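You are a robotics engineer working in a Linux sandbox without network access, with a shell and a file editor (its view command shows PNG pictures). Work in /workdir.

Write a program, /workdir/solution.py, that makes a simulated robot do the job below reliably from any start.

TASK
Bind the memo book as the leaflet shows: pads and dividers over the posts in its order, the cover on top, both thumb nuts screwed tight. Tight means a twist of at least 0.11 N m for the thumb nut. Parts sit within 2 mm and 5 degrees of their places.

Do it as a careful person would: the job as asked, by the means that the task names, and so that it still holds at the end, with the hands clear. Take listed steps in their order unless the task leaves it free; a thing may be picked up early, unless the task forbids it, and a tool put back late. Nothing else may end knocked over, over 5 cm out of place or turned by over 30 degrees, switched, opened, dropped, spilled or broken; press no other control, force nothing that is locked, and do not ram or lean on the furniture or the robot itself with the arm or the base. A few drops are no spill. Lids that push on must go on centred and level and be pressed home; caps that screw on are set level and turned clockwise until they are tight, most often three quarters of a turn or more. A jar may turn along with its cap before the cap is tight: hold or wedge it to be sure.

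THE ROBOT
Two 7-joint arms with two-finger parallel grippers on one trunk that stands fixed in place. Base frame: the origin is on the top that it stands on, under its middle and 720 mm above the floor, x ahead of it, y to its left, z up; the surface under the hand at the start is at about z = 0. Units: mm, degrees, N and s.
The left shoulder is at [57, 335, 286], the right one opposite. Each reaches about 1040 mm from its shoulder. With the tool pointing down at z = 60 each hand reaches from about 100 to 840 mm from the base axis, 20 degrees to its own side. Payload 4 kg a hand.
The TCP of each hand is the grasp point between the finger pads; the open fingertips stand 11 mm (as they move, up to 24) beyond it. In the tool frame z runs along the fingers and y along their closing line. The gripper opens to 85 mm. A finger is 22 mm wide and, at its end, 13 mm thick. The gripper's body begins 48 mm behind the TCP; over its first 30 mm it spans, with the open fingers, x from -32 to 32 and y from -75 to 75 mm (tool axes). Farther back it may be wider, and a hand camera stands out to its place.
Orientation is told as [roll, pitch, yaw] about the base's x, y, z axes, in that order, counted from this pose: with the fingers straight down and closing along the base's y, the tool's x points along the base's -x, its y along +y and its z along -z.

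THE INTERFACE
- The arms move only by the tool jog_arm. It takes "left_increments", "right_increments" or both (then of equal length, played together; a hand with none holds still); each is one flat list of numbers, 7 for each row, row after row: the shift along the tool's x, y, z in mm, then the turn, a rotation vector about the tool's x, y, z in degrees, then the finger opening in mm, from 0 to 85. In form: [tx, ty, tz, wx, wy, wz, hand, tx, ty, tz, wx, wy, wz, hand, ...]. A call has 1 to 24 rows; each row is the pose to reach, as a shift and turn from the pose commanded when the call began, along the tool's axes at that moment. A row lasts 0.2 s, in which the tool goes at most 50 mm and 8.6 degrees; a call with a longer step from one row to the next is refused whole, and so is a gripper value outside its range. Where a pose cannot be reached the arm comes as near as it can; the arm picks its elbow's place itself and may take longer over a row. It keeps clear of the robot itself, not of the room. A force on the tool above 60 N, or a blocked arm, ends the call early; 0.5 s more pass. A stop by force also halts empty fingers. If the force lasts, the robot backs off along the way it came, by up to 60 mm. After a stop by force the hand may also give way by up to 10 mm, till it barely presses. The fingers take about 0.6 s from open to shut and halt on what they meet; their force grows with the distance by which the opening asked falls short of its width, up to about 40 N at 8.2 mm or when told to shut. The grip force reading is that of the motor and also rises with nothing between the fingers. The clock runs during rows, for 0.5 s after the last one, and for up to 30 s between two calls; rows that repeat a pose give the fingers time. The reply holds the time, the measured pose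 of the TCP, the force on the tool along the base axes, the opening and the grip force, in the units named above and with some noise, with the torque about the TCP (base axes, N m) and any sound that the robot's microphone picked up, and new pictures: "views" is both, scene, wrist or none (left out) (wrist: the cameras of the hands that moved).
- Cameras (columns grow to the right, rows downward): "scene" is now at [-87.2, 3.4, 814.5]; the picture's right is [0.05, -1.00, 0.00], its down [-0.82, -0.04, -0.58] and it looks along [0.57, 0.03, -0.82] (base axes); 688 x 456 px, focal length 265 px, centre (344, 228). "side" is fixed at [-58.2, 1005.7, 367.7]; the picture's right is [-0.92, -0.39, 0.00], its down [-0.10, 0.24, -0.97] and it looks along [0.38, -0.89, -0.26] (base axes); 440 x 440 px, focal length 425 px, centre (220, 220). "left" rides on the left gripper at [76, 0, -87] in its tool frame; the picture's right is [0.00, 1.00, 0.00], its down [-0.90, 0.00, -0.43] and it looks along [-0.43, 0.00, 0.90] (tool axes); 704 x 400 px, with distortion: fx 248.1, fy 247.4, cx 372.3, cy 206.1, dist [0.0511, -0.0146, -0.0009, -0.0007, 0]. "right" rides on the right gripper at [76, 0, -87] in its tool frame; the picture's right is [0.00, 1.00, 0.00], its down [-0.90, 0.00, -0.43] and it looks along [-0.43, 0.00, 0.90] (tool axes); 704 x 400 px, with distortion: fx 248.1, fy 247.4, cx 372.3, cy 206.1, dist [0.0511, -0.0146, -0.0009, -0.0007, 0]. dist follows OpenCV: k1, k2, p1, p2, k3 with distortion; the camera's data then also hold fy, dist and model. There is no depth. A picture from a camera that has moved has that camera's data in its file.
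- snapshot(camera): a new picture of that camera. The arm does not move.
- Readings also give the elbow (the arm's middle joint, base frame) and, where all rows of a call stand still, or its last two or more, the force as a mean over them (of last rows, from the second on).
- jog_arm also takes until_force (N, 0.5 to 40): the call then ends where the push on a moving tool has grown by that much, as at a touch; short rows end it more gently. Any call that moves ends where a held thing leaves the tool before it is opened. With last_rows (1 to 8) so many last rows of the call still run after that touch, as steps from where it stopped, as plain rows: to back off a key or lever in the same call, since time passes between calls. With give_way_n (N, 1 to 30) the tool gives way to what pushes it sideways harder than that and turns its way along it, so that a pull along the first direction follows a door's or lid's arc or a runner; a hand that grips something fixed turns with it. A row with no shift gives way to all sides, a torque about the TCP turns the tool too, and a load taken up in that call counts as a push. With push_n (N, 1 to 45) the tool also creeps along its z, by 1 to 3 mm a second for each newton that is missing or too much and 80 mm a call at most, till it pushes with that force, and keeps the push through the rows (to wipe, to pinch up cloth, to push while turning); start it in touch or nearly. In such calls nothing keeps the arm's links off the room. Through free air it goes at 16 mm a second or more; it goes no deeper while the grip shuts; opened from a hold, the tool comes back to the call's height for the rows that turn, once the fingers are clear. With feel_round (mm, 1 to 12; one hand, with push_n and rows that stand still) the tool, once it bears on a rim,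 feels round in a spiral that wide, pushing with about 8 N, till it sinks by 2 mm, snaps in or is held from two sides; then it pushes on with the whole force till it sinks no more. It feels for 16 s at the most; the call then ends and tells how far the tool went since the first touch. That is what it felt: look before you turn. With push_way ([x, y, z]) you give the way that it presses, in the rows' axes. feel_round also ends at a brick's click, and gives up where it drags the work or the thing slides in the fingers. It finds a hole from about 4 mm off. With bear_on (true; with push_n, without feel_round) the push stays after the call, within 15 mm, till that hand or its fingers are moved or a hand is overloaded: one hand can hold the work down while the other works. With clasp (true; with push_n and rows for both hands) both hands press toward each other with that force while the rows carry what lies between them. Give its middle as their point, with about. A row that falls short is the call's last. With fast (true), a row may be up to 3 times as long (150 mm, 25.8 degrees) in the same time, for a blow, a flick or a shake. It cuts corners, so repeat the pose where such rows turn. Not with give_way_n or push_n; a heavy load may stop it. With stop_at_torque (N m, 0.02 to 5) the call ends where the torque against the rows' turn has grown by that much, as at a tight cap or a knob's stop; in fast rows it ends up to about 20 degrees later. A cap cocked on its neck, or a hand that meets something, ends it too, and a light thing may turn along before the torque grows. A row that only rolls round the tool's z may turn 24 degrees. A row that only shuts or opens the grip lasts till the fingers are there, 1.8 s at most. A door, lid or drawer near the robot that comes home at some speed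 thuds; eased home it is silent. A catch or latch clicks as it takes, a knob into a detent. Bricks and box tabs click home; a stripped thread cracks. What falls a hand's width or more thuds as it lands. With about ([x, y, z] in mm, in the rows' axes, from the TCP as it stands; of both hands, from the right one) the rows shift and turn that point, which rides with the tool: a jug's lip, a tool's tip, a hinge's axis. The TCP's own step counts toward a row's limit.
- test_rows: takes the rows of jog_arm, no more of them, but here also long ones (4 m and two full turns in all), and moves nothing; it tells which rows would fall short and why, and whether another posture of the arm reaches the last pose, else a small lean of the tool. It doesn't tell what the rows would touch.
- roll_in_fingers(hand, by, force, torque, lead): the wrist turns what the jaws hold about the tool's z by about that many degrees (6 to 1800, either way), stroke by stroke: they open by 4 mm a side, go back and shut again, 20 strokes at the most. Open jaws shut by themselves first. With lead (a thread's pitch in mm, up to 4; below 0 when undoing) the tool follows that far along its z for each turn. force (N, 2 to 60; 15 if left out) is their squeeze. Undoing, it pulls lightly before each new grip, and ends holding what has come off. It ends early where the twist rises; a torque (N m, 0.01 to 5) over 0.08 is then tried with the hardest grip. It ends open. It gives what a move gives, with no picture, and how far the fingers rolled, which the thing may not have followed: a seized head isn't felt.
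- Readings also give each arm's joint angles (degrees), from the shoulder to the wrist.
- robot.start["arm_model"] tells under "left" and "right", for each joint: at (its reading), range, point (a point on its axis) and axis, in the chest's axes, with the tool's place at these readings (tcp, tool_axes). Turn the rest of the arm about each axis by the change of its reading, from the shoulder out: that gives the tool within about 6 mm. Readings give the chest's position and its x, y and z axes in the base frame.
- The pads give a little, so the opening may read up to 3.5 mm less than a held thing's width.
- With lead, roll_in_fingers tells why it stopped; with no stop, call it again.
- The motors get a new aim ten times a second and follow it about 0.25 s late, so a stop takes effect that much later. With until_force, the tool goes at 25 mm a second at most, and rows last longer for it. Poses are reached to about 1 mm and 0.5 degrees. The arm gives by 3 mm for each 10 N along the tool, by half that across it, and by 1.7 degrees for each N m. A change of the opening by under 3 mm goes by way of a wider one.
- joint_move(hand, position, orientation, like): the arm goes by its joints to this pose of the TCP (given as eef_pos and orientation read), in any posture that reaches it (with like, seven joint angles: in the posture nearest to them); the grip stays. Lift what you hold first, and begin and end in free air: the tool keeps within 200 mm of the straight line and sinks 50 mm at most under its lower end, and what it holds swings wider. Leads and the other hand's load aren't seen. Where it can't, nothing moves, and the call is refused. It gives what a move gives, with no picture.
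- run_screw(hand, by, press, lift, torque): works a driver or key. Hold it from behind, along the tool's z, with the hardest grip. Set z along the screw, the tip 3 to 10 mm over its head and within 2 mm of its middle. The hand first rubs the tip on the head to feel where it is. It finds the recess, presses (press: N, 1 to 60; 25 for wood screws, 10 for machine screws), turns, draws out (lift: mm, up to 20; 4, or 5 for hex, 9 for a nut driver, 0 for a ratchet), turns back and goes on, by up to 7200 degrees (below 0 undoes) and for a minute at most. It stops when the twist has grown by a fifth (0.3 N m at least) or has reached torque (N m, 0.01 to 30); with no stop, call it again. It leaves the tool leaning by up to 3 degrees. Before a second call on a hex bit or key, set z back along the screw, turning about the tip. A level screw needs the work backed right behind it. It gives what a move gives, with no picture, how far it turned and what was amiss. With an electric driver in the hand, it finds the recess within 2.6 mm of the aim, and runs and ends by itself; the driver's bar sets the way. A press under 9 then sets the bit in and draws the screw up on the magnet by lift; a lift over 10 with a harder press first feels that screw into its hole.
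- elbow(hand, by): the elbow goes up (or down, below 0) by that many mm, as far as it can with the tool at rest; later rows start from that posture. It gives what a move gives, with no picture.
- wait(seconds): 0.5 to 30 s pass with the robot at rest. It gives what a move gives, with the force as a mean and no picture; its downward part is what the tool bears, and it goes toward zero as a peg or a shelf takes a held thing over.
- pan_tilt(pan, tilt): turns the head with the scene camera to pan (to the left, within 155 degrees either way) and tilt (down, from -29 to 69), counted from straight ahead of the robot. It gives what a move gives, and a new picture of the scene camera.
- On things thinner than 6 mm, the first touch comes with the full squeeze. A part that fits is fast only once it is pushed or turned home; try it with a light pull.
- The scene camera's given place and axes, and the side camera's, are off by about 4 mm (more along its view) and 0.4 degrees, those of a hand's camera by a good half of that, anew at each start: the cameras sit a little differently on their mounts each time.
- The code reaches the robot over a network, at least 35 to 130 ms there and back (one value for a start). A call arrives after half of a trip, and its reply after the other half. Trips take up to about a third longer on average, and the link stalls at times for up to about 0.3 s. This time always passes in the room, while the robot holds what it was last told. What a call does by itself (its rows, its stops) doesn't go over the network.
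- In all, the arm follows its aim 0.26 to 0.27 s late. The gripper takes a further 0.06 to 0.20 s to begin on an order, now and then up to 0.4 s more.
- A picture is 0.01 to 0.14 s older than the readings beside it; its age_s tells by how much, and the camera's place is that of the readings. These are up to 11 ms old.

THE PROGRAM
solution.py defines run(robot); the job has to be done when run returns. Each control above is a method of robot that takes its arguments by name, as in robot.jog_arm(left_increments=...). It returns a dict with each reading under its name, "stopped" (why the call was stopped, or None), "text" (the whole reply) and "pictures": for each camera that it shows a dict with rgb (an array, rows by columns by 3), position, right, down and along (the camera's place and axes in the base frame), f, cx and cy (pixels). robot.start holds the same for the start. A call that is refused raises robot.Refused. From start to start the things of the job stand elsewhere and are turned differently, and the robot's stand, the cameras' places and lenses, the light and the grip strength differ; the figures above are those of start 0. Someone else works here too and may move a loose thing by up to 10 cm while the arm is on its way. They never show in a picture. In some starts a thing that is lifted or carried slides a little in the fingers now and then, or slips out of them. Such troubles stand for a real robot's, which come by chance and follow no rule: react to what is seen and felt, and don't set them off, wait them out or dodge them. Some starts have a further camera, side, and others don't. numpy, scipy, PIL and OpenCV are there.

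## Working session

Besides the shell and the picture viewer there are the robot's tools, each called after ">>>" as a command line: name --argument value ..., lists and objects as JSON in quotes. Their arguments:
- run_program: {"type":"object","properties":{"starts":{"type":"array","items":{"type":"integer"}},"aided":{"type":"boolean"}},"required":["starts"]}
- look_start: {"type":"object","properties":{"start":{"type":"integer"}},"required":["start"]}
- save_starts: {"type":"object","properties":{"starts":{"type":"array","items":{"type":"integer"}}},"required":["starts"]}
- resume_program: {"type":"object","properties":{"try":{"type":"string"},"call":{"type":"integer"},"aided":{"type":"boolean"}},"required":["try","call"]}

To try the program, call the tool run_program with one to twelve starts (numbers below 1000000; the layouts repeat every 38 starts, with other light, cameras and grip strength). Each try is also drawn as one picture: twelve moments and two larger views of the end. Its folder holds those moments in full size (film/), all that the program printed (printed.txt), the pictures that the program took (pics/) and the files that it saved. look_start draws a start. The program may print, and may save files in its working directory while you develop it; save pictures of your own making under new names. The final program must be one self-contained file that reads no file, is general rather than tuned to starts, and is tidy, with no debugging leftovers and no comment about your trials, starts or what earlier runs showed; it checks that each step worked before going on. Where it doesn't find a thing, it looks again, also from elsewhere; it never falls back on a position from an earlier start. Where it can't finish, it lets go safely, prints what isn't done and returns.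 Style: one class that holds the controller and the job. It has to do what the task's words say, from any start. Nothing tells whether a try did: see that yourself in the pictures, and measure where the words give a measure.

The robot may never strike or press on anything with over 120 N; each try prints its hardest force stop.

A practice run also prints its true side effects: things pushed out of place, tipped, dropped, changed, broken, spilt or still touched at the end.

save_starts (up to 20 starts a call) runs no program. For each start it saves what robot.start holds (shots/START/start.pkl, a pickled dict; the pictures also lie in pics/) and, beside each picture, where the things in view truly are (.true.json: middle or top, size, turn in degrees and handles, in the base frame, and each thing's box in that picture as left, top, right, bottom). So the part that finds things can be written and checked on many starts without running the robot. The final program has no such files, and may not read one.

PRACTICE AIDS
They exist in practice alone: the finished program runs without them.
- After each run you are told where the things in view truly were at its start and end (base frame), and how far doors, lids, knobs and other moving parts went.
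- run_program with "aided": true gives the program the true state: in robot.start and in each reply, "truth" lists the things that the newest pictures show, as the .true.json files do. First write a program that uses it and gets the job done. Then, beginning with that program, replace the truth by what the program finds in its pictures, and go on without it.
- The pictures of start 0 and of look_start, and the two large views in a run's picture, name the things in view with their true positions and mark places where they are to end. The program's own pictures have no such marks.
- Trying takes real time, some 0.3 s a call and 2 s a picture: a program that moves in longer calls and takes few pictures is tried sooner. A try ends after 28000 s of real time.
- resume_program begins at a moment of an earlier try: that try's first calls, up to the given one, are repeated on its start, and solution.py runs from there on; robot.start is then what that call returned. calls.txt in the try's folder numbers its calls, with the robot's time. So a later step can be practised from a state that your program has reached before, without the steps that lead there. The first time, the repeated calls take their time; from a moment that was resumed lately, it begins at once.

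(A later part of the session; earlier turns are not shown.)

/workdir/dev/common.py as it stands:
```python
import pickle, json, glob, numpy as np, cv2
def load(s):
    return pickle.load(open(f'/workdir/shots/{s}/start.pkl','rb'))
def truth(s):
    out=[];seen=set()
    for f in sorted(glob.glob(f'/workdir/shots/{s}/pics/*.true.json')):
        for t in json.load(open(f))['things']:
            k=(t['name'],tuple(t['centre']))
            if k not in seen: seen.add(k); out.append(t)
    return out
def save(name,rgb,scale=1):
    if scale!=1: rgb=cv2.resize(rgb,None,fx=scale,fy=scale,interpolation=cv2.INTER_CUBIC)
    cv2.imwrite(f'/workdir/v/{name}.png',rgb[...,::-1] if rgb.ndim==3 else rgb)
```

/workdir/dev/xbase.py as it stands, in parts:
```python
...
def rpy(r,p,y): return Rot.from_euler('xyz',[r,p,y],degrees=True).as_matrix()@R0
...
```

View /workdir/v/a.png

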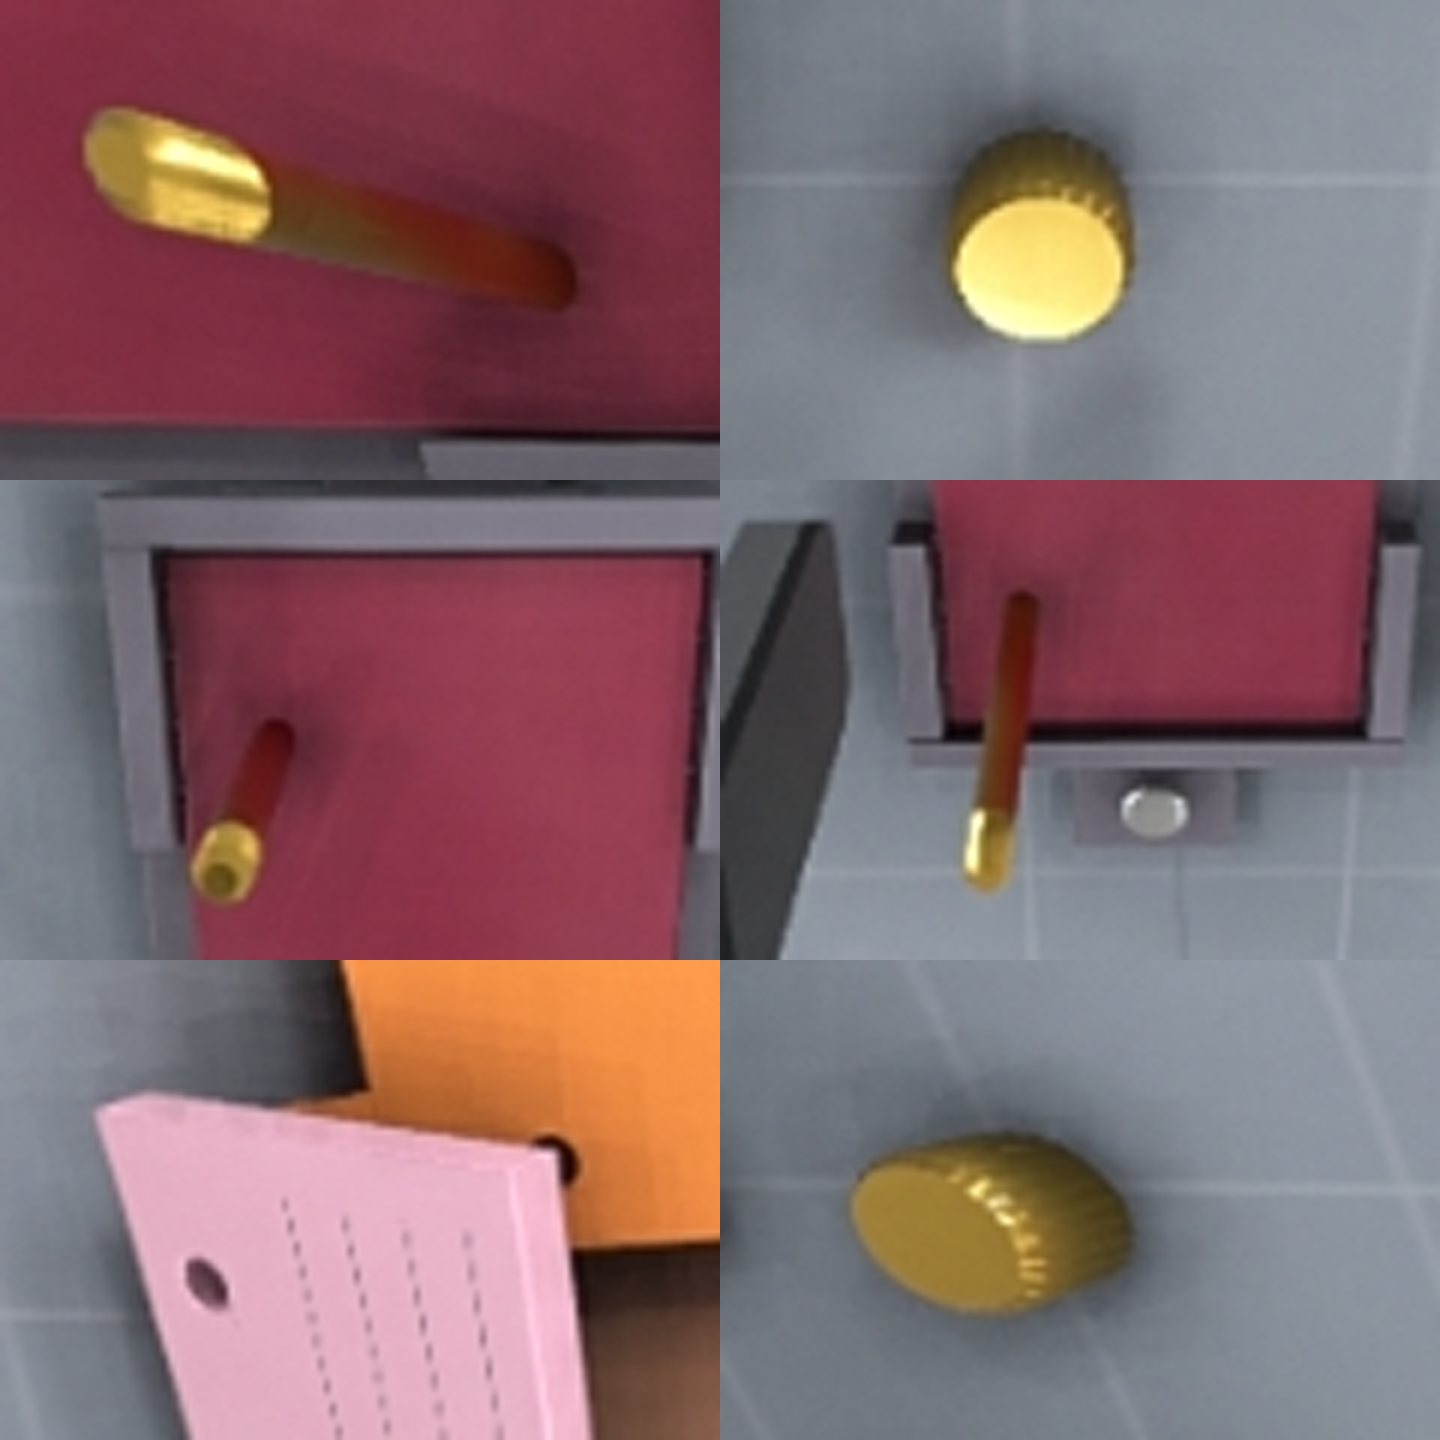

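```bash
cd /workdir/dev; cat > ba1.py <<'EOF'
from common import *
from scipy.spatial.transform import Rotation as Rot
from scipy.optimize import least_squares
from xbase import rpy
L=pickle.load(open('../runs/003_start0/log.pkl','rb'))
V=[]
for name,tag,k,r in L:
    if 'left' in r['pictures']:
        p=r['pictures']['left']; R=rpy(*r['left_orientation']); t=np.array(r['left_eef_pos'])
        C=np.array([p['right'],p['down'],p['along']]).T
        print(tag,R.T@(p['position']-t),np.round(R.T@C,4).T.tolist(),p['age_s'])
        V.append((tag,p))
print(L[2][3]['truth'][:2])
EOF
python3 ba1.py; python3 -c "
from common import *
for s in range(0,38,3):
    st=load(s)
    for h in('left','right'):
        p=st['pictures'][h]; print(s,h,p['f'],p['fy'],p['cx'],p['cy'],p['dist'],p['rgb'].shape, np.round(p['position']-st[h+'_eef_pos'],1),p['along'],st[h+'_orientation'])
"
```

```text
bc0 [ 76.5          0.45166858 -86.89934405] [[-0.0006, 1.0, 0.0], [-0.902, -0.0004, -0.4319], [-0.4319, -0.0003, 0.902]] 0.015
bc90 [ 75.45091606   0.53360193 -86.56711001] [[-0.0, 1.0, 0.0029], [-0.9027, 0.0012, -0.4306], [-0.4306, -0.0026, 0.9026]] 0.041
bc90low [ 75.55143935   0.43447474 -86.7672821 ] [[-0.0006, 1.0, 0.0029], [-0.9028, 0.0006, -0.4301], [-0.4301, -0.0029, 0.9027]] 0.031
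bc180 [ 75.05109181  -0.32679246 -87.070815  ] [[-0.0, 1.0, -0.0004], [-0.9037, -0.0002, -0.4284], [-0.4284, 0.0004, 0.9037]] 0.047
bc270 [ 75.90287703  -0.94636006 -86.6417201 ] [[-0.0002, 1.0, -0.0022], [-0.9025, -0.0011, -0.4306], [-0.4306, 0.0019, 0.9025]] 0.029
nut [ 76.65908149   0.12731821 -86.90281362] [[0.0009, 1.0, -0.0006], [-0.9013, 0.0005, -0.4331], [-0.4331, 0.0009, 0.9014]] 0.023
pink [ 76.34897011   0.27049101 -86.93297187] [[-0.0002, 1.0, 0.0008], [-0.9017, 0.0001, -0.4323], [-0.4323, -0.0008, 0.9017]] 0.032
leaf [ 76.6093381    0.31946116 -86.86464909] [[0.0, 1.0, -0.0006], [-0.9021, -0.0004, -0.4315], [-0.4315, 0.0006, 0.9021]] 0.025
[{'name': 'punched note pad', 'centre': [440.0, 332.0, 23.0], 'size': [118.0, 56.0, 8.0], 'yaw': -179.0, 'tilt': 26, 'foot_top_z': [0.0, 45.0]}, {'name': 'tab divider', 'centre': [366.0, 386.0, 19.0], 'size': [131.0, 56.0, 2.0], 'yaw': -85.0, 'tilt': 0, 'foot_top_z': [18.0, 20.0]}]
0 left 248.1 247.4 372.3 206.1 [ 0.0511 -0.0146 -0.0009 -0.0007  0.    ] (400, 704, 3) [-76.6   0.1  86.8] [ 4.323e-01  2.000e-04 -9.017e-01] [0.0, 0.0, 0.0]
0 right 248.1 247.4 372.3 206.1 [ 0.0511 -0.0146 -0.0009 -0.0007  0.    ] (400, 704, 3) [-75.6  -0.3  87.2] [ 4.322e-01  1.000e-04 -9.018e-01] [0.0, 0.0, 0.0]
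3 left 248.1 247.4 372.3 206.1 [ 0.0511 -0.0146 -0.0009 -0.0007  0.    ] (400, 704, 3) [-76.3  -0.3  87. ] [ 4.300e-01 -1.000e-04 -9.029e-01] [0.0, 0.0, 0.0]
3 right 248.1 247.4 372.3 206.1 [ 0.0511 -0.0146 -0.0009 -0.0007  0.    ] (400, 704, 3) [-75.3   0.   87.1] [ 4.296e-01  2.000e-04 -9.030e-01] [0.0, 0.0, 0.0]
6 left 248.1 247.4 372.3 206.1 [ 0.0511 -0.0146 -0.0009 -0.0007  0.    ] (400, 704, 3) [-75.9  -0.9  86.8] [ 0.4306  0.0025 -0.9026] [0.0, 0.0, 0.0]
6 right 248.1 247.4 372.3 206.1 [ 0.0511 -0.0146 -0.0009 -0.0007  0.    ] (400, 704, 3) [-75.5  -0.2  86.6] [ 0.431   0.0031 -0.9023] [0.0, 0.0, 0.0]
9 left 248.1 247.4 372.3 206.1 [ 0.0511 -0.0146 -0.0009 -0.0007  0.    ] (400, 704, 3) [-76.    0.4  86.9] [ 4.306e-01  5.000e-04 -9.026e-01] [0.0, 0.0, 0.0]
9 right 248.1 247.4 372.3 206.1 [ 0.0511 -0.0146 -0.0009 -0.0007  0.    ] (400, 704, 3) [-76.   -0.3  86.9] [ 4.322e-01  3.000e-04 -9.018e-01] [0.0, -0.1, 0.0]
12 left 248.1 247.4 372.3 206.1 [ 0.0511 -0.0146 -0.0009 -0.0007  0.    ] (400, 704, 3) [-76.    0.4  86.8] [ 4.311e-01 -4.000e-04 -9.023e-01] [0.0, 0.0, 0.0]
12 right 248.1 247.4 372.3 206.1 [ 0.0511 -0.0146 -0.0009 -0.0007  0.    ] (400, 704, 3) [-75.9  -0.3  86.8] [ 4.313e-01 -2.000e-04 -9.023e-01] [0.0, 0.0, 0.0]
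15 left 248.1 247.4 372.3 206.1 [ 0.0511 -0.0146 -0.0009 -0.0007  0.    ] (400, 704, 3) [-75.1   0.4  86.7] [ 4.301e-01  6.000e-04 -9.028e-01] [0.0, 0.0, 0.0]
15 right 248.1 247.4 372.3 206.1 [ 0.0511 -0.0146 -0.0009 -0.0007  0.    ] (400, 704, 3) [-76.2   0.   86.6] [ 0.4314 -0.0011 -0.9022] [-0.1, -0.1, 0.0]
18 left 248.1 247.4 372.3 206.1 [ 0.0511 -0.0146 -0.0009 -0.0007  0.    ] (400, 704, 3) [-75.8  -0.4  86.9] [ 0.4299  0.0022 -0.9029] [0.0, 0.0, 0.0]
18 right 248.1 247.4 372.3 206.1 [ 0.0511 -0.0146 -0.0009 -0.0007  0.    ] (400, 704, 3) [-75.5   0.   86.8] [ 0.4301  0.0022 -0.9028] [0.0, 0.0, 0.0]
21 left 248.1 247.4 372.3 206.1 [ 0.0511 -0.0146 -0.0009 -0.0007  0.    ] (400, 704, 3) [-75.3  -0.6  87. ] [ 4.304e-01 -5.000e-04 -9.026e-01] [0.0, 0.0, 0.0]
21 right 248.1 247.4 372.3 206.1 [ 0.0511 -0.0146 -0.0009 -0.0007  0.    ] (400, 704, 3) [-76.1   0.3  87. ] [ 4.309e-01 -9.000e-04 -9.024e-01] [-0.1, 0.0, 0.1]
24 left 248.1 247.4 372.3 206.1 [ 0.0511 -0.0146 -0.0009 -0.0007  0.    ] (400, 704, 3) [-75.8   0.6  86.8] [ 0.4287  0.0019 -0.9035] [0.0, 0.0, 0.0]
24 right 248.1 247.4 372.3 206.1 [ 0.0511 -0.0146 -0.0009 -0.0007  0.    ] (400, 704, 3) [-76.   -0.1  87. ] [ 0.4285  0.0022 -0.9036] [0.0, 0.0, 0.0]
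27 left 248.1 247.4 372.3 206.1 [ 0.0511 -0.0146 -0.0009 -0.0007  0.    ] (400, 704, 3) [-74.9  -0.1  86.6] [ 4.314e-01 -4.000e-04 -9.022e-01] [0.0, 0.0, 0.0]
27 right 248.1 247.4 372.3 206.1 [ 0.0511 -0.0146 -0.0009 -0.0007  0.    ] (400, 704, 3) [-75.9   0.2  86.9] [ 4.315e-01 -4.000e-04 -9.021e-01] [0.0, 0.0, 0.0]
30 left 248.1 247.4 372.3 206.1 [ 0.0511 -0.0146 -0.0009 -0.0007  0.    ] (400, 704, 3) [-75.6   0.5  87.2] [ 4.294e-01  5.000e-04 -9.031e-01] [0.0, 0.0, 0.0]
30 right 248.1 247.4 372.3 206.1 [ 0.0511 -0.0146 -0.0009 -0.0007  0.    ] (400, 704, 3) [-76.   -0.4  86.8] [ 4.304e-01  2.000e-04 -9.027e-01] [0.0, -0.1, 0.1]
33 left 248.1 247.4 372.3 206.1 [ 0.0511 -0.0146 -0.0009 -0.0007  0.    ] (400, 704, 3) [-75.    0.4  86.6] [ 4.302e-01  2.000e-04 -9.027e-01] [0.0, 0.0, 0.0]
33 right 248.1 247.4 372.3 206.1 [ 0.0511 -0.0146 -0.0009 -0.0007  0.    ] (400, 704, 3) [-76.4   0.   87.2] [ 4.302e-01  1.000e-04 -9.027e-01] [0.0, 0.0, 0.0]
36 left 248.1 247.4 372.3 206.1 [ 0.0511 -0.0146 -0.0009 -0.0007  0.    ] (400, 704, 3) [-75.    0.   86.9] [ 4.305e-01  2.000e-04 -9.026e-01] [0.0, 0.0, 0.0]
36 right 248.1 247.4 372.3 206.1 [ 0.0511 -0.0146 -0.0009 -0.0007  0.    ] (400, 704, 3) [-75.9   0.   87.1] [ 4.300e-01  4.000e-04 -9.028e-01] [0.0, 0.0, 0.1]
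```

```bash
cd /workdir/dev; python3 -c "
from common import *
ims=[]
for s in (7,11,14,23,28,34,10,27):
    st=load(s)
    for h in('left','right'):
        i=st['pictures'][h]['rgb'][:290,120:620].copy(); cv2.putText(i,str(s)+h,(5,20),0,.6,(255,255,0),2); ims.append(i)
ims=ims+[ims[0]*0]*2
save('a',np.vstack([np.hstack(ims[i:i+3]) for i in range(0,18,3)]))
"
```

```text
(no output)
```

View /workdir/v/a.png

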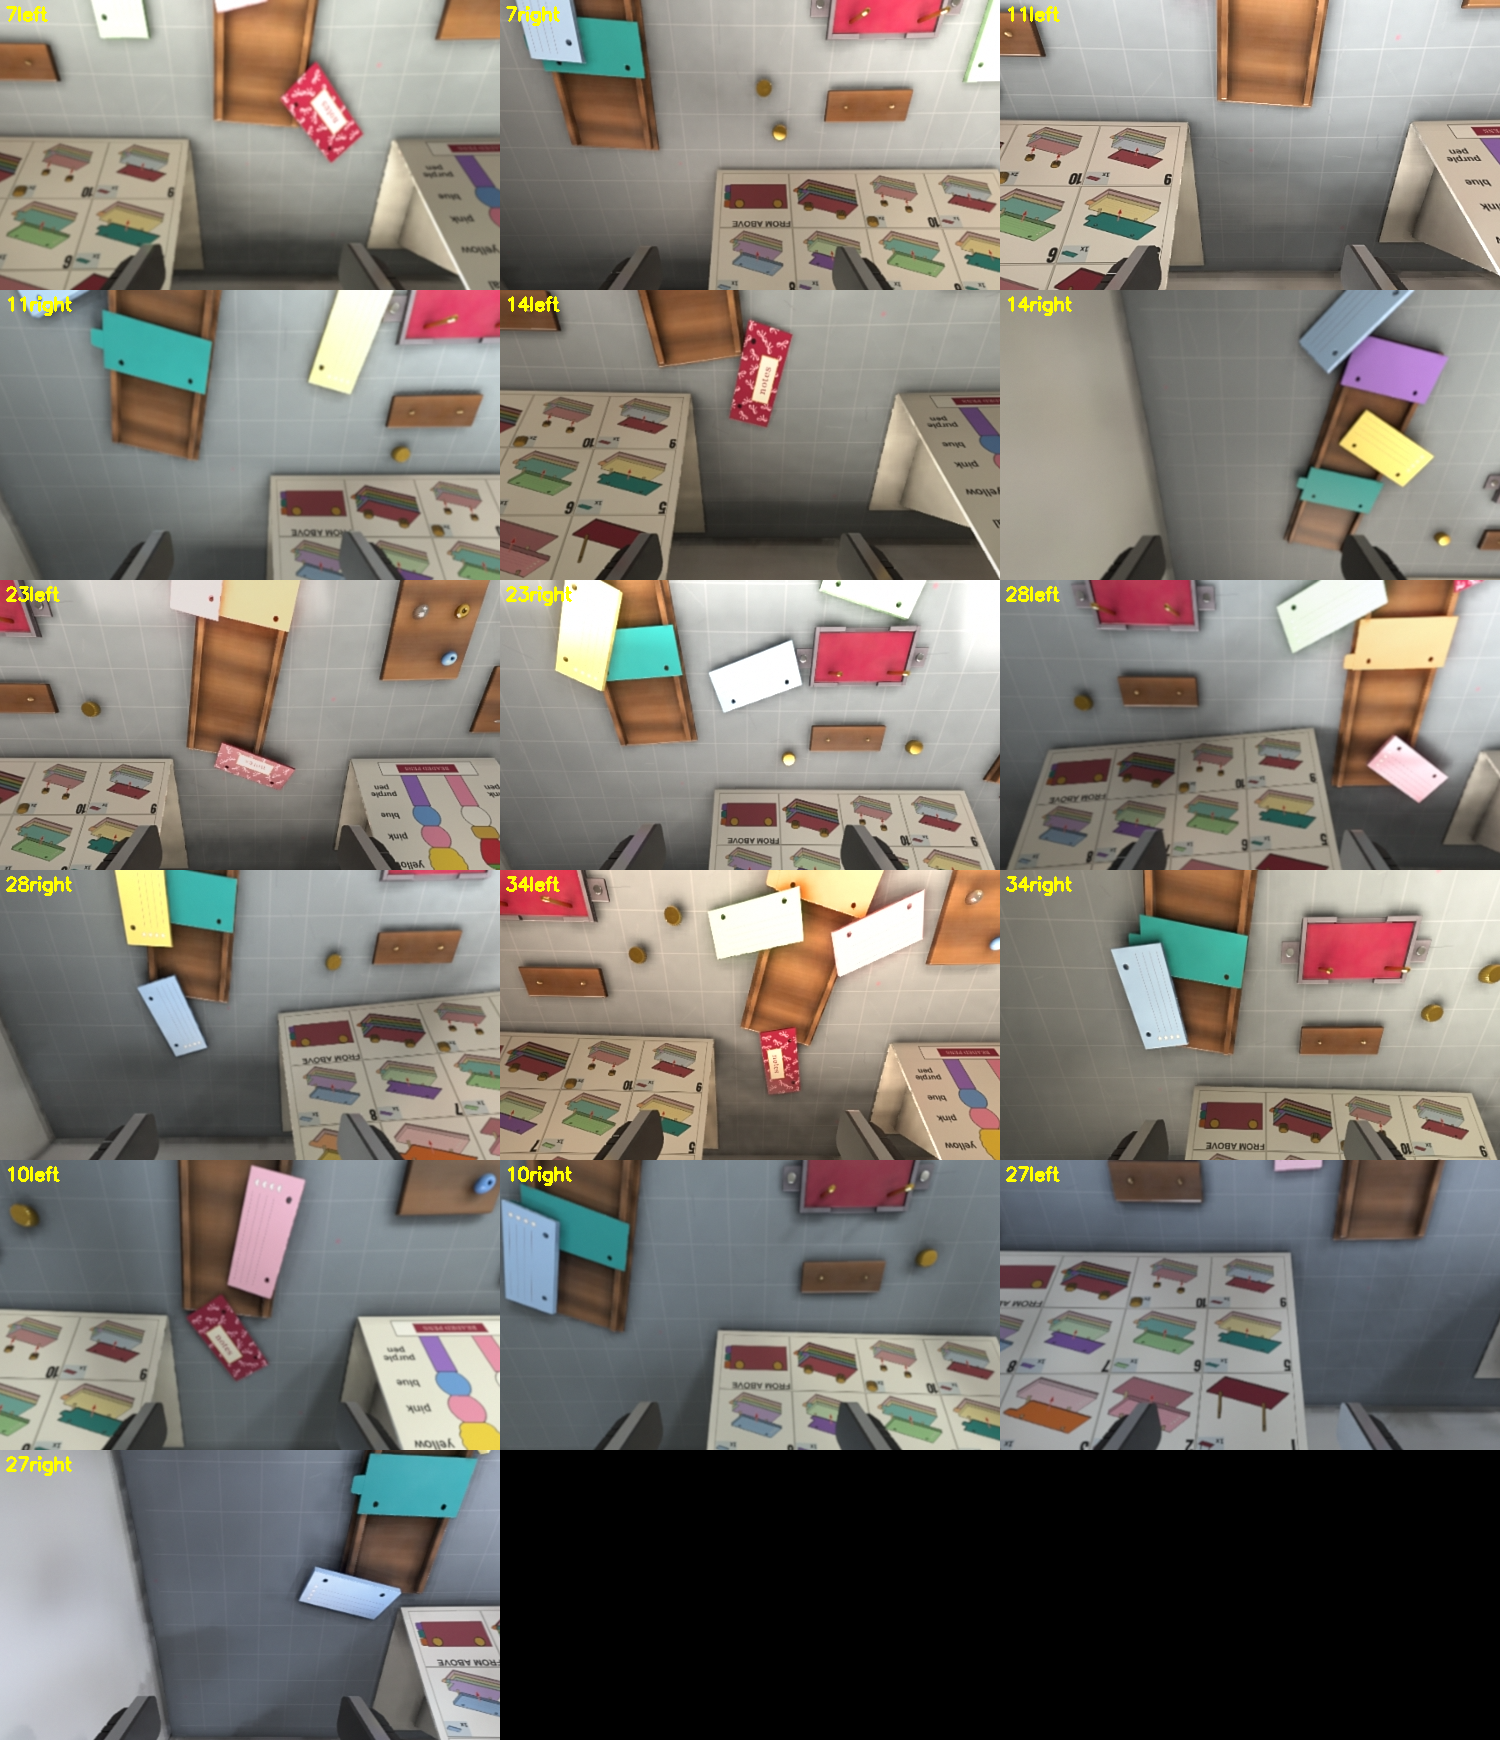

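```bash
cd /workdir/dev; cat > ba2.py <<'EOF'
from common import *
from scipy.spatial.transform import Rotation as Rot
from scipy.optimize import least_squares
from xbase import rpy
import sys
L=pickle.load(open('../runs/003_start0/log.pkl','rb'))
c,s=np.cos(np.radians(25.5)),np.sin(np.radians(25.5))
MR=np.array([[0,1,0],[-c,0,-s],[-s,0,c]]).T; Mt=np.array([75.8,0,-86.9])
V=[]
for name,tag,k,r in L:
    if 'left' in r['pictures']:
        p=r['pictures']['left']; R=rpy(*r['left_orientation']); t=np.array(r['left_eef_pos'])
        C=Rot.from_matrix(np.array([p['right'],p['down'],p['along']]).T).as_matrix()
        V.append(dict(tag=tag,p=p,cam=(C,p['position']),eef=(R@MR,t+R@Mt)))
def proj(v,X,src,he):
    C,o=v[src]; o=o+C@he[:3]; C=C@Rot.from_rotvec(he[3:6],degrees=True).as_matrix()
    q=(X-o)@C; x=q[...,0]/q[...,2]; y=q[...,1]/q[...,2]; p=v['p']; k1,k2,p1,p2,_=p['dist']; r2=x*x+y*y
    d=1+k1*r2+k2*r2*r2
    return np.stack([p['f']*(x*d+2*p1*x*y+p2*(r2+2*x*x))+p['cx'],p['fy']*(y*d+p1*(r2+2*y*y)+2*p2*x*y)+p['cy']],-1)
if __name__=='__main__':
    # orthophotos on the table plane
    xs,ys=np.meshgrid(np.arange(200,470,.5),np.arange(-40,200,.5),indexing='ij')
    for z,nm in((0,'a'),):
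        X=np.stack([xs,ys,xs*0+z],-1); out=[]
        for v in V[:6]:
            u=proj(v,X,'cam',np.zeros(6)).astype(np.float32)
            out.append(cv2.remap(v['p']['rgb'],u[...,0],u[...,1],cv2.INTER_CUBIC))
        save(nm,np.vstack([np.hstack(out[:3]),np.hstack(out[3:])]))
EOF
python3 ba2.py
```

```text
(no output)
```

View /workdir/v/a.png

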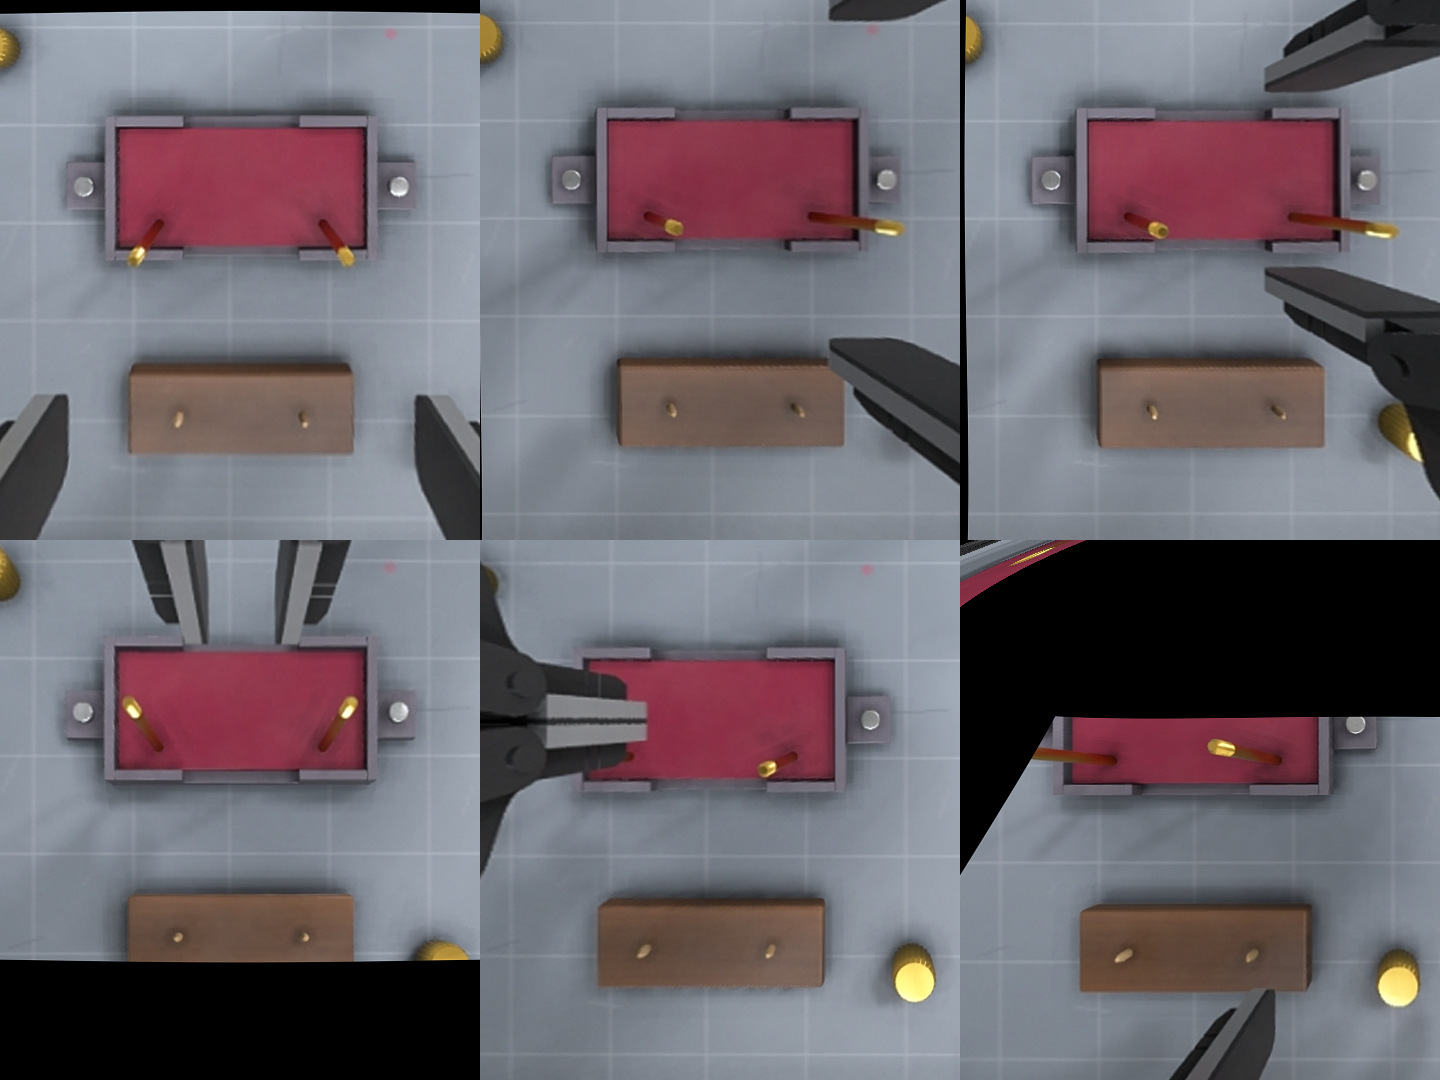

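```bash
cd /workdir/dev; cat > ba3.py <<'EOF'
from ba2 import *
from scipy import ndimage as ni
def sample(img,u): return cv2.remap(img,u[...,0].astype(np.float32),u[...,1].astype(np.float32),cv2.INTER_CUBIC,borderMode=cv2.BORDER_CONSTANT,borderValue=float('nan'))
def measure(he,g,src):
    obs=[]
    for vi,v in enumerate(V):
        img=v['p']['rgb'].astype(np.float32); gray=img.mean(2); sat=(img.max(2)-img.min(2))/(img.max(2)+1)
        for ax in(0,1):
            for i in range(-4,8):
                for j in range(-6,10):
                    t=np.arange(-5,5.01,.25); a=np.linspace(-10,10,15)
                    c=np.array([g[0]+g[2]*i,g[1]+g[2]*j,g[3]]); c[1-ax]+=25
                    X=np.zeros((15,len(t),3))+c; X[...,ax]+=t; X[...,1-ax]+=a[:,None]
                    C,o=v[src]
                    if ((c-o)@C)[2]<50 or np.linalg.norm(c-o)>350: continue
                    if np.hypot(*(((c-o)@C)[:2]))/((c-o)@C)[2]>1.5: continue
                    u=proj(v,X,src,he); G=sample(gray,u)
                    if not np.isfinite(G).all() or G.std()>8 or G.mean()<70 or sample(sat,u).max()>.25: continue
                    pr=G.mean(0); r=-ni.gaussian_filter1d(pr,3,order=2); k=r[6:-6].argmax()+6
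                    if pr[k]-(pr[k-6]+pr[k+6])/2<2.5: continue
                    d=t[k]+.25*(r[k-1]-r[k+1])/2/(r[k-1]-2*r[k]+r[k+1])
                    P=c.copy();P[ax]+=d; e=np.zeros(3); e[1-ax]=1
                    u0=proj(v,P,src,he); tn=proj(v,P+e,src,he)-u0; n=np.array([-tn[1],tn[0]])/np.hypot(*tn)
                    obs.append((vi,ax,i,j,u0,n))
    return obs
for src in('cam','eef'):
    x=np.array([0,0,0,0,0,0,213.,-22,49.3,0.]) 
    x[6:9]=[212,-23.5,49.5]
    for it in range(3):
        obs=measure(x[:6],x[6:],src)
        def f(x):
            r=[]
            for vi in range(len(V)):
                O=[o for o in obs if o[0]==vi]
                if not O: continue
                P=np.array([[x[6]+x[8]*o[2]+25*(o[1]==1),x[7]+x[8]*o[3]+25*(o[1]==0),x[9]] for o in O])
                r.append(((proj(V[vi],P,src,x[:6])-np.array([o[4] for o in O]))*np.array([o[5] for o in O])).sum(1))
            return np.concatenate(r+[[x[9]*10]])
        s=least_squares(f,x,loss='soft_l1',f_scale=.3); x=s.x
    r=f(x); print(src,len(obs),np.round(x,2),'mad',1.48*np.median(abs(r)))
    k=0
    for vi in range(len(V)):
        n=sum(o[0]==vi for o in obs); print('  ',V[vi]['tag'],n,np.round(1.48*np.median(abs(r[k:k+n])),2) if n else ''); k+=n
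EOF
python3 ba3.py
```

```text
cam 357 [-7.0000e-02 -9.1000e-01 -4.2500e+00 -2.0000e-02 -2.0000e-02  4.0000e-02
  2.0994e+02 -2.4630e+01  4.9940e+01 -0.0000e+00] mad 0.6392319530154549
   bc0 59 0.48
   bc90 60 0.5
   bc90low 52 0.7
   bc180 60 0.86
   bc270 55 0.77
   nut 29 1.02
   pink 18 0.75
   leaf 24 0.49
eef 353 [ 2.0000e-02 -9.9000e-01 -4.4000e+00 -1.0000e-02 -7.0000e-02  3.0000e-02
  2.0987e+02 -2.5030e+01  5.0010e+01  0.0000e+00] mad 0.5320686034439152
   bc0 59 0.42
   bc90 60 0.45
   bc90low 52 0.52
   bc180 60 0.54
   bc270 54 0.61
   nut 27 0.75
   pink 19 0.74
   leaf 22 0.36
```

```bash
cd /workdir/dev; cat >> ba3.py <<'EOF'
np.set_printoptions(suppress=True,precision=2)
g=np.array([210,-25,50,0.]); he=x[:6]
obs=measure(he,g,'eef')
for vi,v in enumerate(V):
    O=[o for o in obs if o[0]==vi]
    P=np.array([[g[0]+g[2]*o[2]+25*(o[1]==1),g[1]+g[2]*o[3]+25*(o[1]==0),0] for o in O])
    out=[]
    for src in('cam','eef'):
        f=lambda h:((proj(v,P,src,h)-np.array([o[4] for o in O]))*np.array([o[5] for o in O])).sum(1)
        s=least_squares(f,he,loss='soft_l1',f_scale=.3); out.append(s.x)
    print(v['tag'],len(O),round(1.48*np.median(abs(f(s.x))),2),*out)
EOF
python3 ba3.py | tail -8
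```

```text
bc0 59 0.43 [-0.01  0.33 -4.25  0.24 -0.11 -0.01] [ 0.44 -0.31 -4.55  0.15 -0.12  0.02]
bc90 60 0.46 [-0.46 -0.88 -4.61  0.02  0.04  0.04] [ 0.08 -0.7  -4.16  0.02 -0.11 -0.03]
bc90low 52 0.42 [-0.12 -0.93 -4.58 -0.02  0.02  0.05] [ 0.33 -0.76 -4.36  0.01 -0.14  0.01]
bc180 60 0.38 [ 0.01 -3.02 -4.84 -0.4  -0.01  0.03] [-0.32 -2.26 -4.68 -0.26  0.02  0.04]
bc270 54 0.55 [ 0.99 -1.04 -4.2  -0.14 -0.2   0.  ] [ 0.04 -1.24 -4.01 -0.14 -0.09  0.07]
nut 27 0.3 [-0.51  0.34 -3.65  0.28 -0.06  0.01] [-0.38 -0.45 -4.02  0.12 -0.01 -0.02]
pink 19 0.39 [ 0.55 -0.32 -2.36  0.41 -0.31 -0.26] [ 0.82 -0.8  -2.62  0.29 -0.36 -0.26]
leaf 22 0.29 [ 0.5   3.78 -2.24  0.87 -0.18 -0.03] [ 0.82  3.04 -2.56  0.81 -0.14 -0.01]
```

```bash
cd /workdir; cat > dev/xbase.py <<'EOF'
import numpy as np, pickle, os, sys, time
from scipy.spatial.transform import Rotation as Rot
R0=np.diag([-1.,1,-1])
def rpy(r,p,y): return Rot.from_euler('xyz',[r,p,y],degrees=True).as_matrix()@R0
class X:
    def __init__(s,robot):
        s.r=robot; s.last=robot.start; s.log=[]; s.grip={h:min(85,robot.start[h+'_gripper_width']) for h in('left','right')}
        s.cmd={h:s.pose(h) for h in('left','right')}
    def pose(s,h): return np.array(s.last[h+'_eef_pos']),rpy(*s.last[h+'_orientation'])
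    def do(s,name,tag='',quiet=False,**k):
        r=getattr(s.r,name)(**k)
        if 'left_eef_pos' in r: s.last=r
        s.log.append((name,tag,k,r))
        h=k.get('hand') or ('left' if 'left_increments' in k else 'right' if 'right_increments' in k else s.h)
        s.h=h
        if name in('joint_move','roll_in_fingers') : s.cmd[h]=s.pose(h)
        if not quiet:
            if h+'_eef_pos' in r:
                extra={a:b for a,b in r.items() if a not in s.r.start and a!='truth' and 'allow' not in a}
                print(name[:5],tag,r['t'],r[h+'_eef_pos'],r[h+'_orientation'],'F',r[h+'_ft_force'],'T',r[h+'_ft_torque'],'w',r[h+'_gripper_width'],r[h+'_gripper_force'],'q',[round(a) for a in r[h+'_joint angles']],r['stopped'] or '',extra or '')
            else: print(name,tag,r['text'])
        return r
    def go(s,h,p,R=None,grip=None,step=40,astep=7,hold=1,tag='',**k):
        p0,Ra=s.cmd[h]
        if R is None: R=Ra
        if p is None: p=p0
        p=np.array(p,float)
        if grip is not None: s.grip[h]=grip
        d=Ra.T@(p-p0); w=Rot.from_matrix(Ra.T@R).as_rotvec(degrees=True)
        n=int(max(1,np.ceil(np.linalg.norm(d)/step),np.ceil(np.linalg.norm(w)/astep)))
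        if n+hold>24:
            pm=(p0+p)/2; Rm=Ra@Rot.from_rotvec(w/2,degrees=True).as_matrix()
            s.go(h,pm,Rm,grip,step,astep,0,tag+'~',quiet=True)
            return s.go(h,p,R,grip,step,astep,hold,tag,**k)
        rows=[]
        for i in list(range(1,n+1))+[n]*hold: rows+=[*(d*i/n),*(w*i/n),s.grip[h]]
        r=s.do('jog_arm',tag,**{h+'_increments':[float(x) for x in rows]},**k)
        s.cmd[h]=(p,R)
        if r['stopped'] or 'push_n' in k or np.linalg.norm(s.pose(h)[0]-p)>8: s.cmd[h]=s.pose(h)
        return r
    def dump(s,name='log.pkl'): pickle.dump(s.log,open(name,'wb'))
EOF
cat > dev/x2.py <<'EOF'
def run(robot):
    x=X(robot); h='left'
    try:
        x.go(h,[200,-60,150],rpy(0,0,90)); x.do('wait',seconds=.5); x.do('wait',seconds=1)
        x.go(h,[150,40,150],rpy(0,0,90),hold=4); x.do('wait',seconds=1)
        x.go(h,[330,0,150],rpy(0,0,90),step=15,hold=2); x.do('wait',seconds=1)
        for w in (85,70,56,21):
            x.go(h,[330,0,35],rpy(0,0,90),grip=w,hold=3,quiet=True)
            x.go(h,[330,0,5],until_force=3,step=2,tag=f'touch{w}'); x.do('wait',seconds=.5)
        x.go(h,[330,0,120],grip=70)
        x.go(h,[153,-70,110],rpy(0,0,153),views='wrist',tag='hover')
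        x.go(h,[153,-70,19.5],step=20,hold=2)
        x.go(h,None,grip=0,hold=3,views='wrist',tag='grasp')
        x.go(h,[153,-70,100],step=20)
        x.go(h,[290,-220,100],rpy(0,0,-90+360),views='wrist',tag='above')
        x.go(h,[290,-220,80],step=10,hold=2,views='wrist',tag='above2')
        x.go(h,[290,-220,62],step=2,until_force=4,views='wrist',tag='enter')
        x.go(h,[290,-220,27],step=4,until_force=6,views='wrist',tag='down')
        x.do('wait',seconds=.5)
        x.go(h,None,grip=66,hold=2,views='wrist',tag='release')
        x.go(h,[290,-220,110],views='wrist',tag='up')
        x.go(h,[215,110,110],rpy(0,0,-93),views='wrist',tag='hover')
        x.go(h,[215.3,109.5,34],step=20,hold=2)
        x.go(h,None,grip=0,hold=3,views='wrist',tag='grasp')
        x.go(h,[215,110,100],step=20)
        x.go(h,[290,-220,100],rpy(0,0,-90+360),views='wrist',tag='above')
        x.go(h,[290,-220,76],step=10,hold=2,views='wrist',tag='above2')
        x.go(h,[290,-220,62],step=2,until_force=4,views='wrist',tag='enter')
        x.go(h,[290,-220,32],step=4,until_force=6,views='wrist',tag='down')
        x.go(h,None,grip=66,hold=2,views='wrist',tag='release')
        x.go(h,[290,-220,110],views='wrist',tag='up')
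    finally: x.dump()
EOF
cat dev/xbase.py dev/x2.py > solution.py
```

```text
(no output)
```

>>> run_program --starts '[4]'

```text
start 4: the program ran to its end; ended at 83 s after 41 calls; force stops 0; side effects: none; picture: runs/004_start4/film.png
truly, at the start (base frame, mm): punched note pad middle [153.0, -70.0, 4.0], turned 153.0 degrees; tab divider middle [215.0, 103.0, 19.0], turned -93.0 degrees; punched note pad middle [241.0, -400.0, 4.0], turned -178.0 degrees; tab divider middle [400.0, -551.0, 19.0], turned -98.0 degrees; punched note pad middle [54.0, 144.0, 8.0], turned 129.0 degrees; tab divider middle [228.0, -525.0, 19.0], turned -98.0 degrees; punched note pad middle [393.0, -356.0, 4.0], turned 46.0 degrees; front cover middle [446.0, 122.0, 12.0], turned -83.0 degrees; thumb nut middle [192.0, -162.0, 8.0], turned -97.0 degrees; thumb nut middle [289.0, -101.0, 8.0], turned 51.0 degrees; page rest middle [358.0, -538.0, 9.0], turned -98.0 degrees; page rest middle [259.0, 108.0, 9.0], turned -93.0 degrees; nut board middle [400.0, -220.0, 8.0], turned -90.0 degrees; back cover middle [290.0, -220.0, 31.0], turned -90.0 degrees; leaflet middle [607.0, -220.0, 118.0], turned -90.0 degrees; pen end knob middle [300.0, 325.0, 19.0], turned -90.0 degrees
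truly, at the end (base frame, mm): punched note pad middle [291.0, -219.0, 12.0], turned -90.0 degrees; tab divider middle [290.0, -225.0, 17.0], turned -90.0 degrees; punched note pad middle [241.0, -400.0, 4.0], turned -178.0 degrees; tab divider middle [400.0, -551.0, 19.0], turned -98.0 degrees; punched note pad middle [54.0, 144.0, 8.0], turned 129.0 degrees; tab divider middle [228.0, -525.0, 19.0], turned -98.0 degrees; punched note pad middle [393.0, -356.0, 4.0], turned 46.0 degrees; front cover middle [446.0, 122.0, 12.0], turned -83.0 degrees; thumb nut middle [192.0, -162.0, 8.0], turned -97.0 degrees; thumb nut middle [289.0, -101.0, 8.0], turned 51.0 degrees; back cover middle [290.0, -219.0, 31.0], turned -90.0 degrees; nut board middle [400.0, -220.0, 8.0], turned -90.0 degrees; page rest middle [358.0, -538.0, 9.0], turned -98.0 degrees; leaflet middle [607.0, -220.0, 118.0], turned -90.0 degrees; page rest middle [259.0, 108.0, 9.0], turned -93.0 degrees
, 0.38]}
jog_a release 61.1 [290.2, -219.8, 26.8] [0.1, -0.1, -89.9] F [-0.2, -0.2, -0.2] T [-0.03, 0.04, -0.02] w 65.8 0.0 q [87, 60, 42, 73, -42, 61, -130]  {'left_mean force': [0.03, -0.01, 0.5], 'right_mean force': [0.17, 0.31, 0.01]}
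jog_a up 62.6 [289.3, -219.5, 111.5] [0.1, -0.1, -89.9] F [0.3, 0.6, 0.3] T [0.02, 0.02, 0.04] w 65.8 0.2 q [88, 54, 46, 70, -38, 70, -133]  
jog_a hover 65.2 [214.5, 109.3, 110.2] [-0.1, -0.2, -92.9] F [-0.4, -0.5, -0.4] T [0.02, -0.04, 0.01] w 65.8 0.0 q [96, 20, 53, 136, -29, 35, -108]  
jog_a  67.1 [214.6, 108.7, 33.7] [0.0, -0.2, -92.9] F [-0.5, 0.0, 0.3] T [0.0, 0.0, 0.02] w 65.8 0.0 q [78, 32, 32, 140, -55, 20, -84]  {'left_mean force': [-0.16, -0.21, -0.89], 'right_mean force': [-0.23, 0.22, -0.03]}
jog_a grasp 68.9 [214.5, 108.9, 33.9] [0.0, -0.2, -92.9] F [-0.5, 0.2, 0.1] T [0.01, 0.01, 0.01] w 55.9 40.7 q [78, 32, 32, 140, -55, 20, -84]  {'left_mean force': [-0.12, 0.1, 0.28], 'right_mean force': [-0.13, -0.02, 0.14]}
jog_a  70.6 [214.6, 109.8, 100.0] [0.0, -0.2, -92.9] F [-0.1, -0.2, -1.0] T [0.03, 0.03, 0.05] w 55.9 40.8 q [95, 22, 52, 137, -33, 33, -104]  
jog_a above 73.3 [291.0, -220.8, 100.4] [-0.1, -0.3, -90.0] F [-0.6, -0.6, -0.3] T [-0.02, 0.02, -0.01] w 55.9 41.1 q [88, 55, 45, 70, -39, 69, -132]  
jog_a above2 75.0 [290.8, -220.5, 76.0] [-0.1, -0.2, -90.0] F [-0.2, 0.5, -0.1] T [0.01, 0.02, -0.03] w 55.9 40.7 q [88, 57, 44, 72, -40, 67, -132]  {'left_mean force': [-0.01, 0.01, -0.64], 'right_mean force': [-0.28, 0.09, -0.02]}
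jog_a enter 77.3 [290.2, -219.9, 62.1] [-0.1, -0.2, -90.0] F [-0.1, 0.2, -0.6] T [0.0, -0.02, 0.01] w 55.9 41.2 q [88, 58, 44, 72, -40, 65, -131]  
jog_a down 80.0 [290.1, -219.8, 35.2] [0.1, -0.2, -89.9] F [0.2, 0.5, 1.8] T [0.02, -0.05, 0.04] w 55.9 41.2 q [88, 60, 42, 73, -41, 62, -131] stopped in row 9 (left hand): the force on the tool changed by as much as was asked; the commanded pose now lies on the row's line, as far along as the tool got {'stopped in row 9 (left hand)': "the force on the tool changed by as much as was asked; the commanded pose now lies on the row's line, as far along as the tool got"}
jog_a release 81.5 [290.0, -219.8, 35.2] [0.1, -0.2, -89.9] F [-0.9, -0.5, -0.5] T [0.03, 0.01, -0.02] w 67.1 0.0 q [88, 60, 42, 73, -41, 62, -131]  {'left_mean force': [-0.03, 0.12, 0.15], 'right_mean force': [0.05, -0.1, -0.3]}
jog_a up 82.7 [291.1, -219.7, 109.3] [0.2, -0.3, -89.9] F [0.3, -0.5, 0.5] T [0.0, -0.01, -0.02] w 67.1 0.1 q [88, 54, 45, 70, -37, 70, -133]
```

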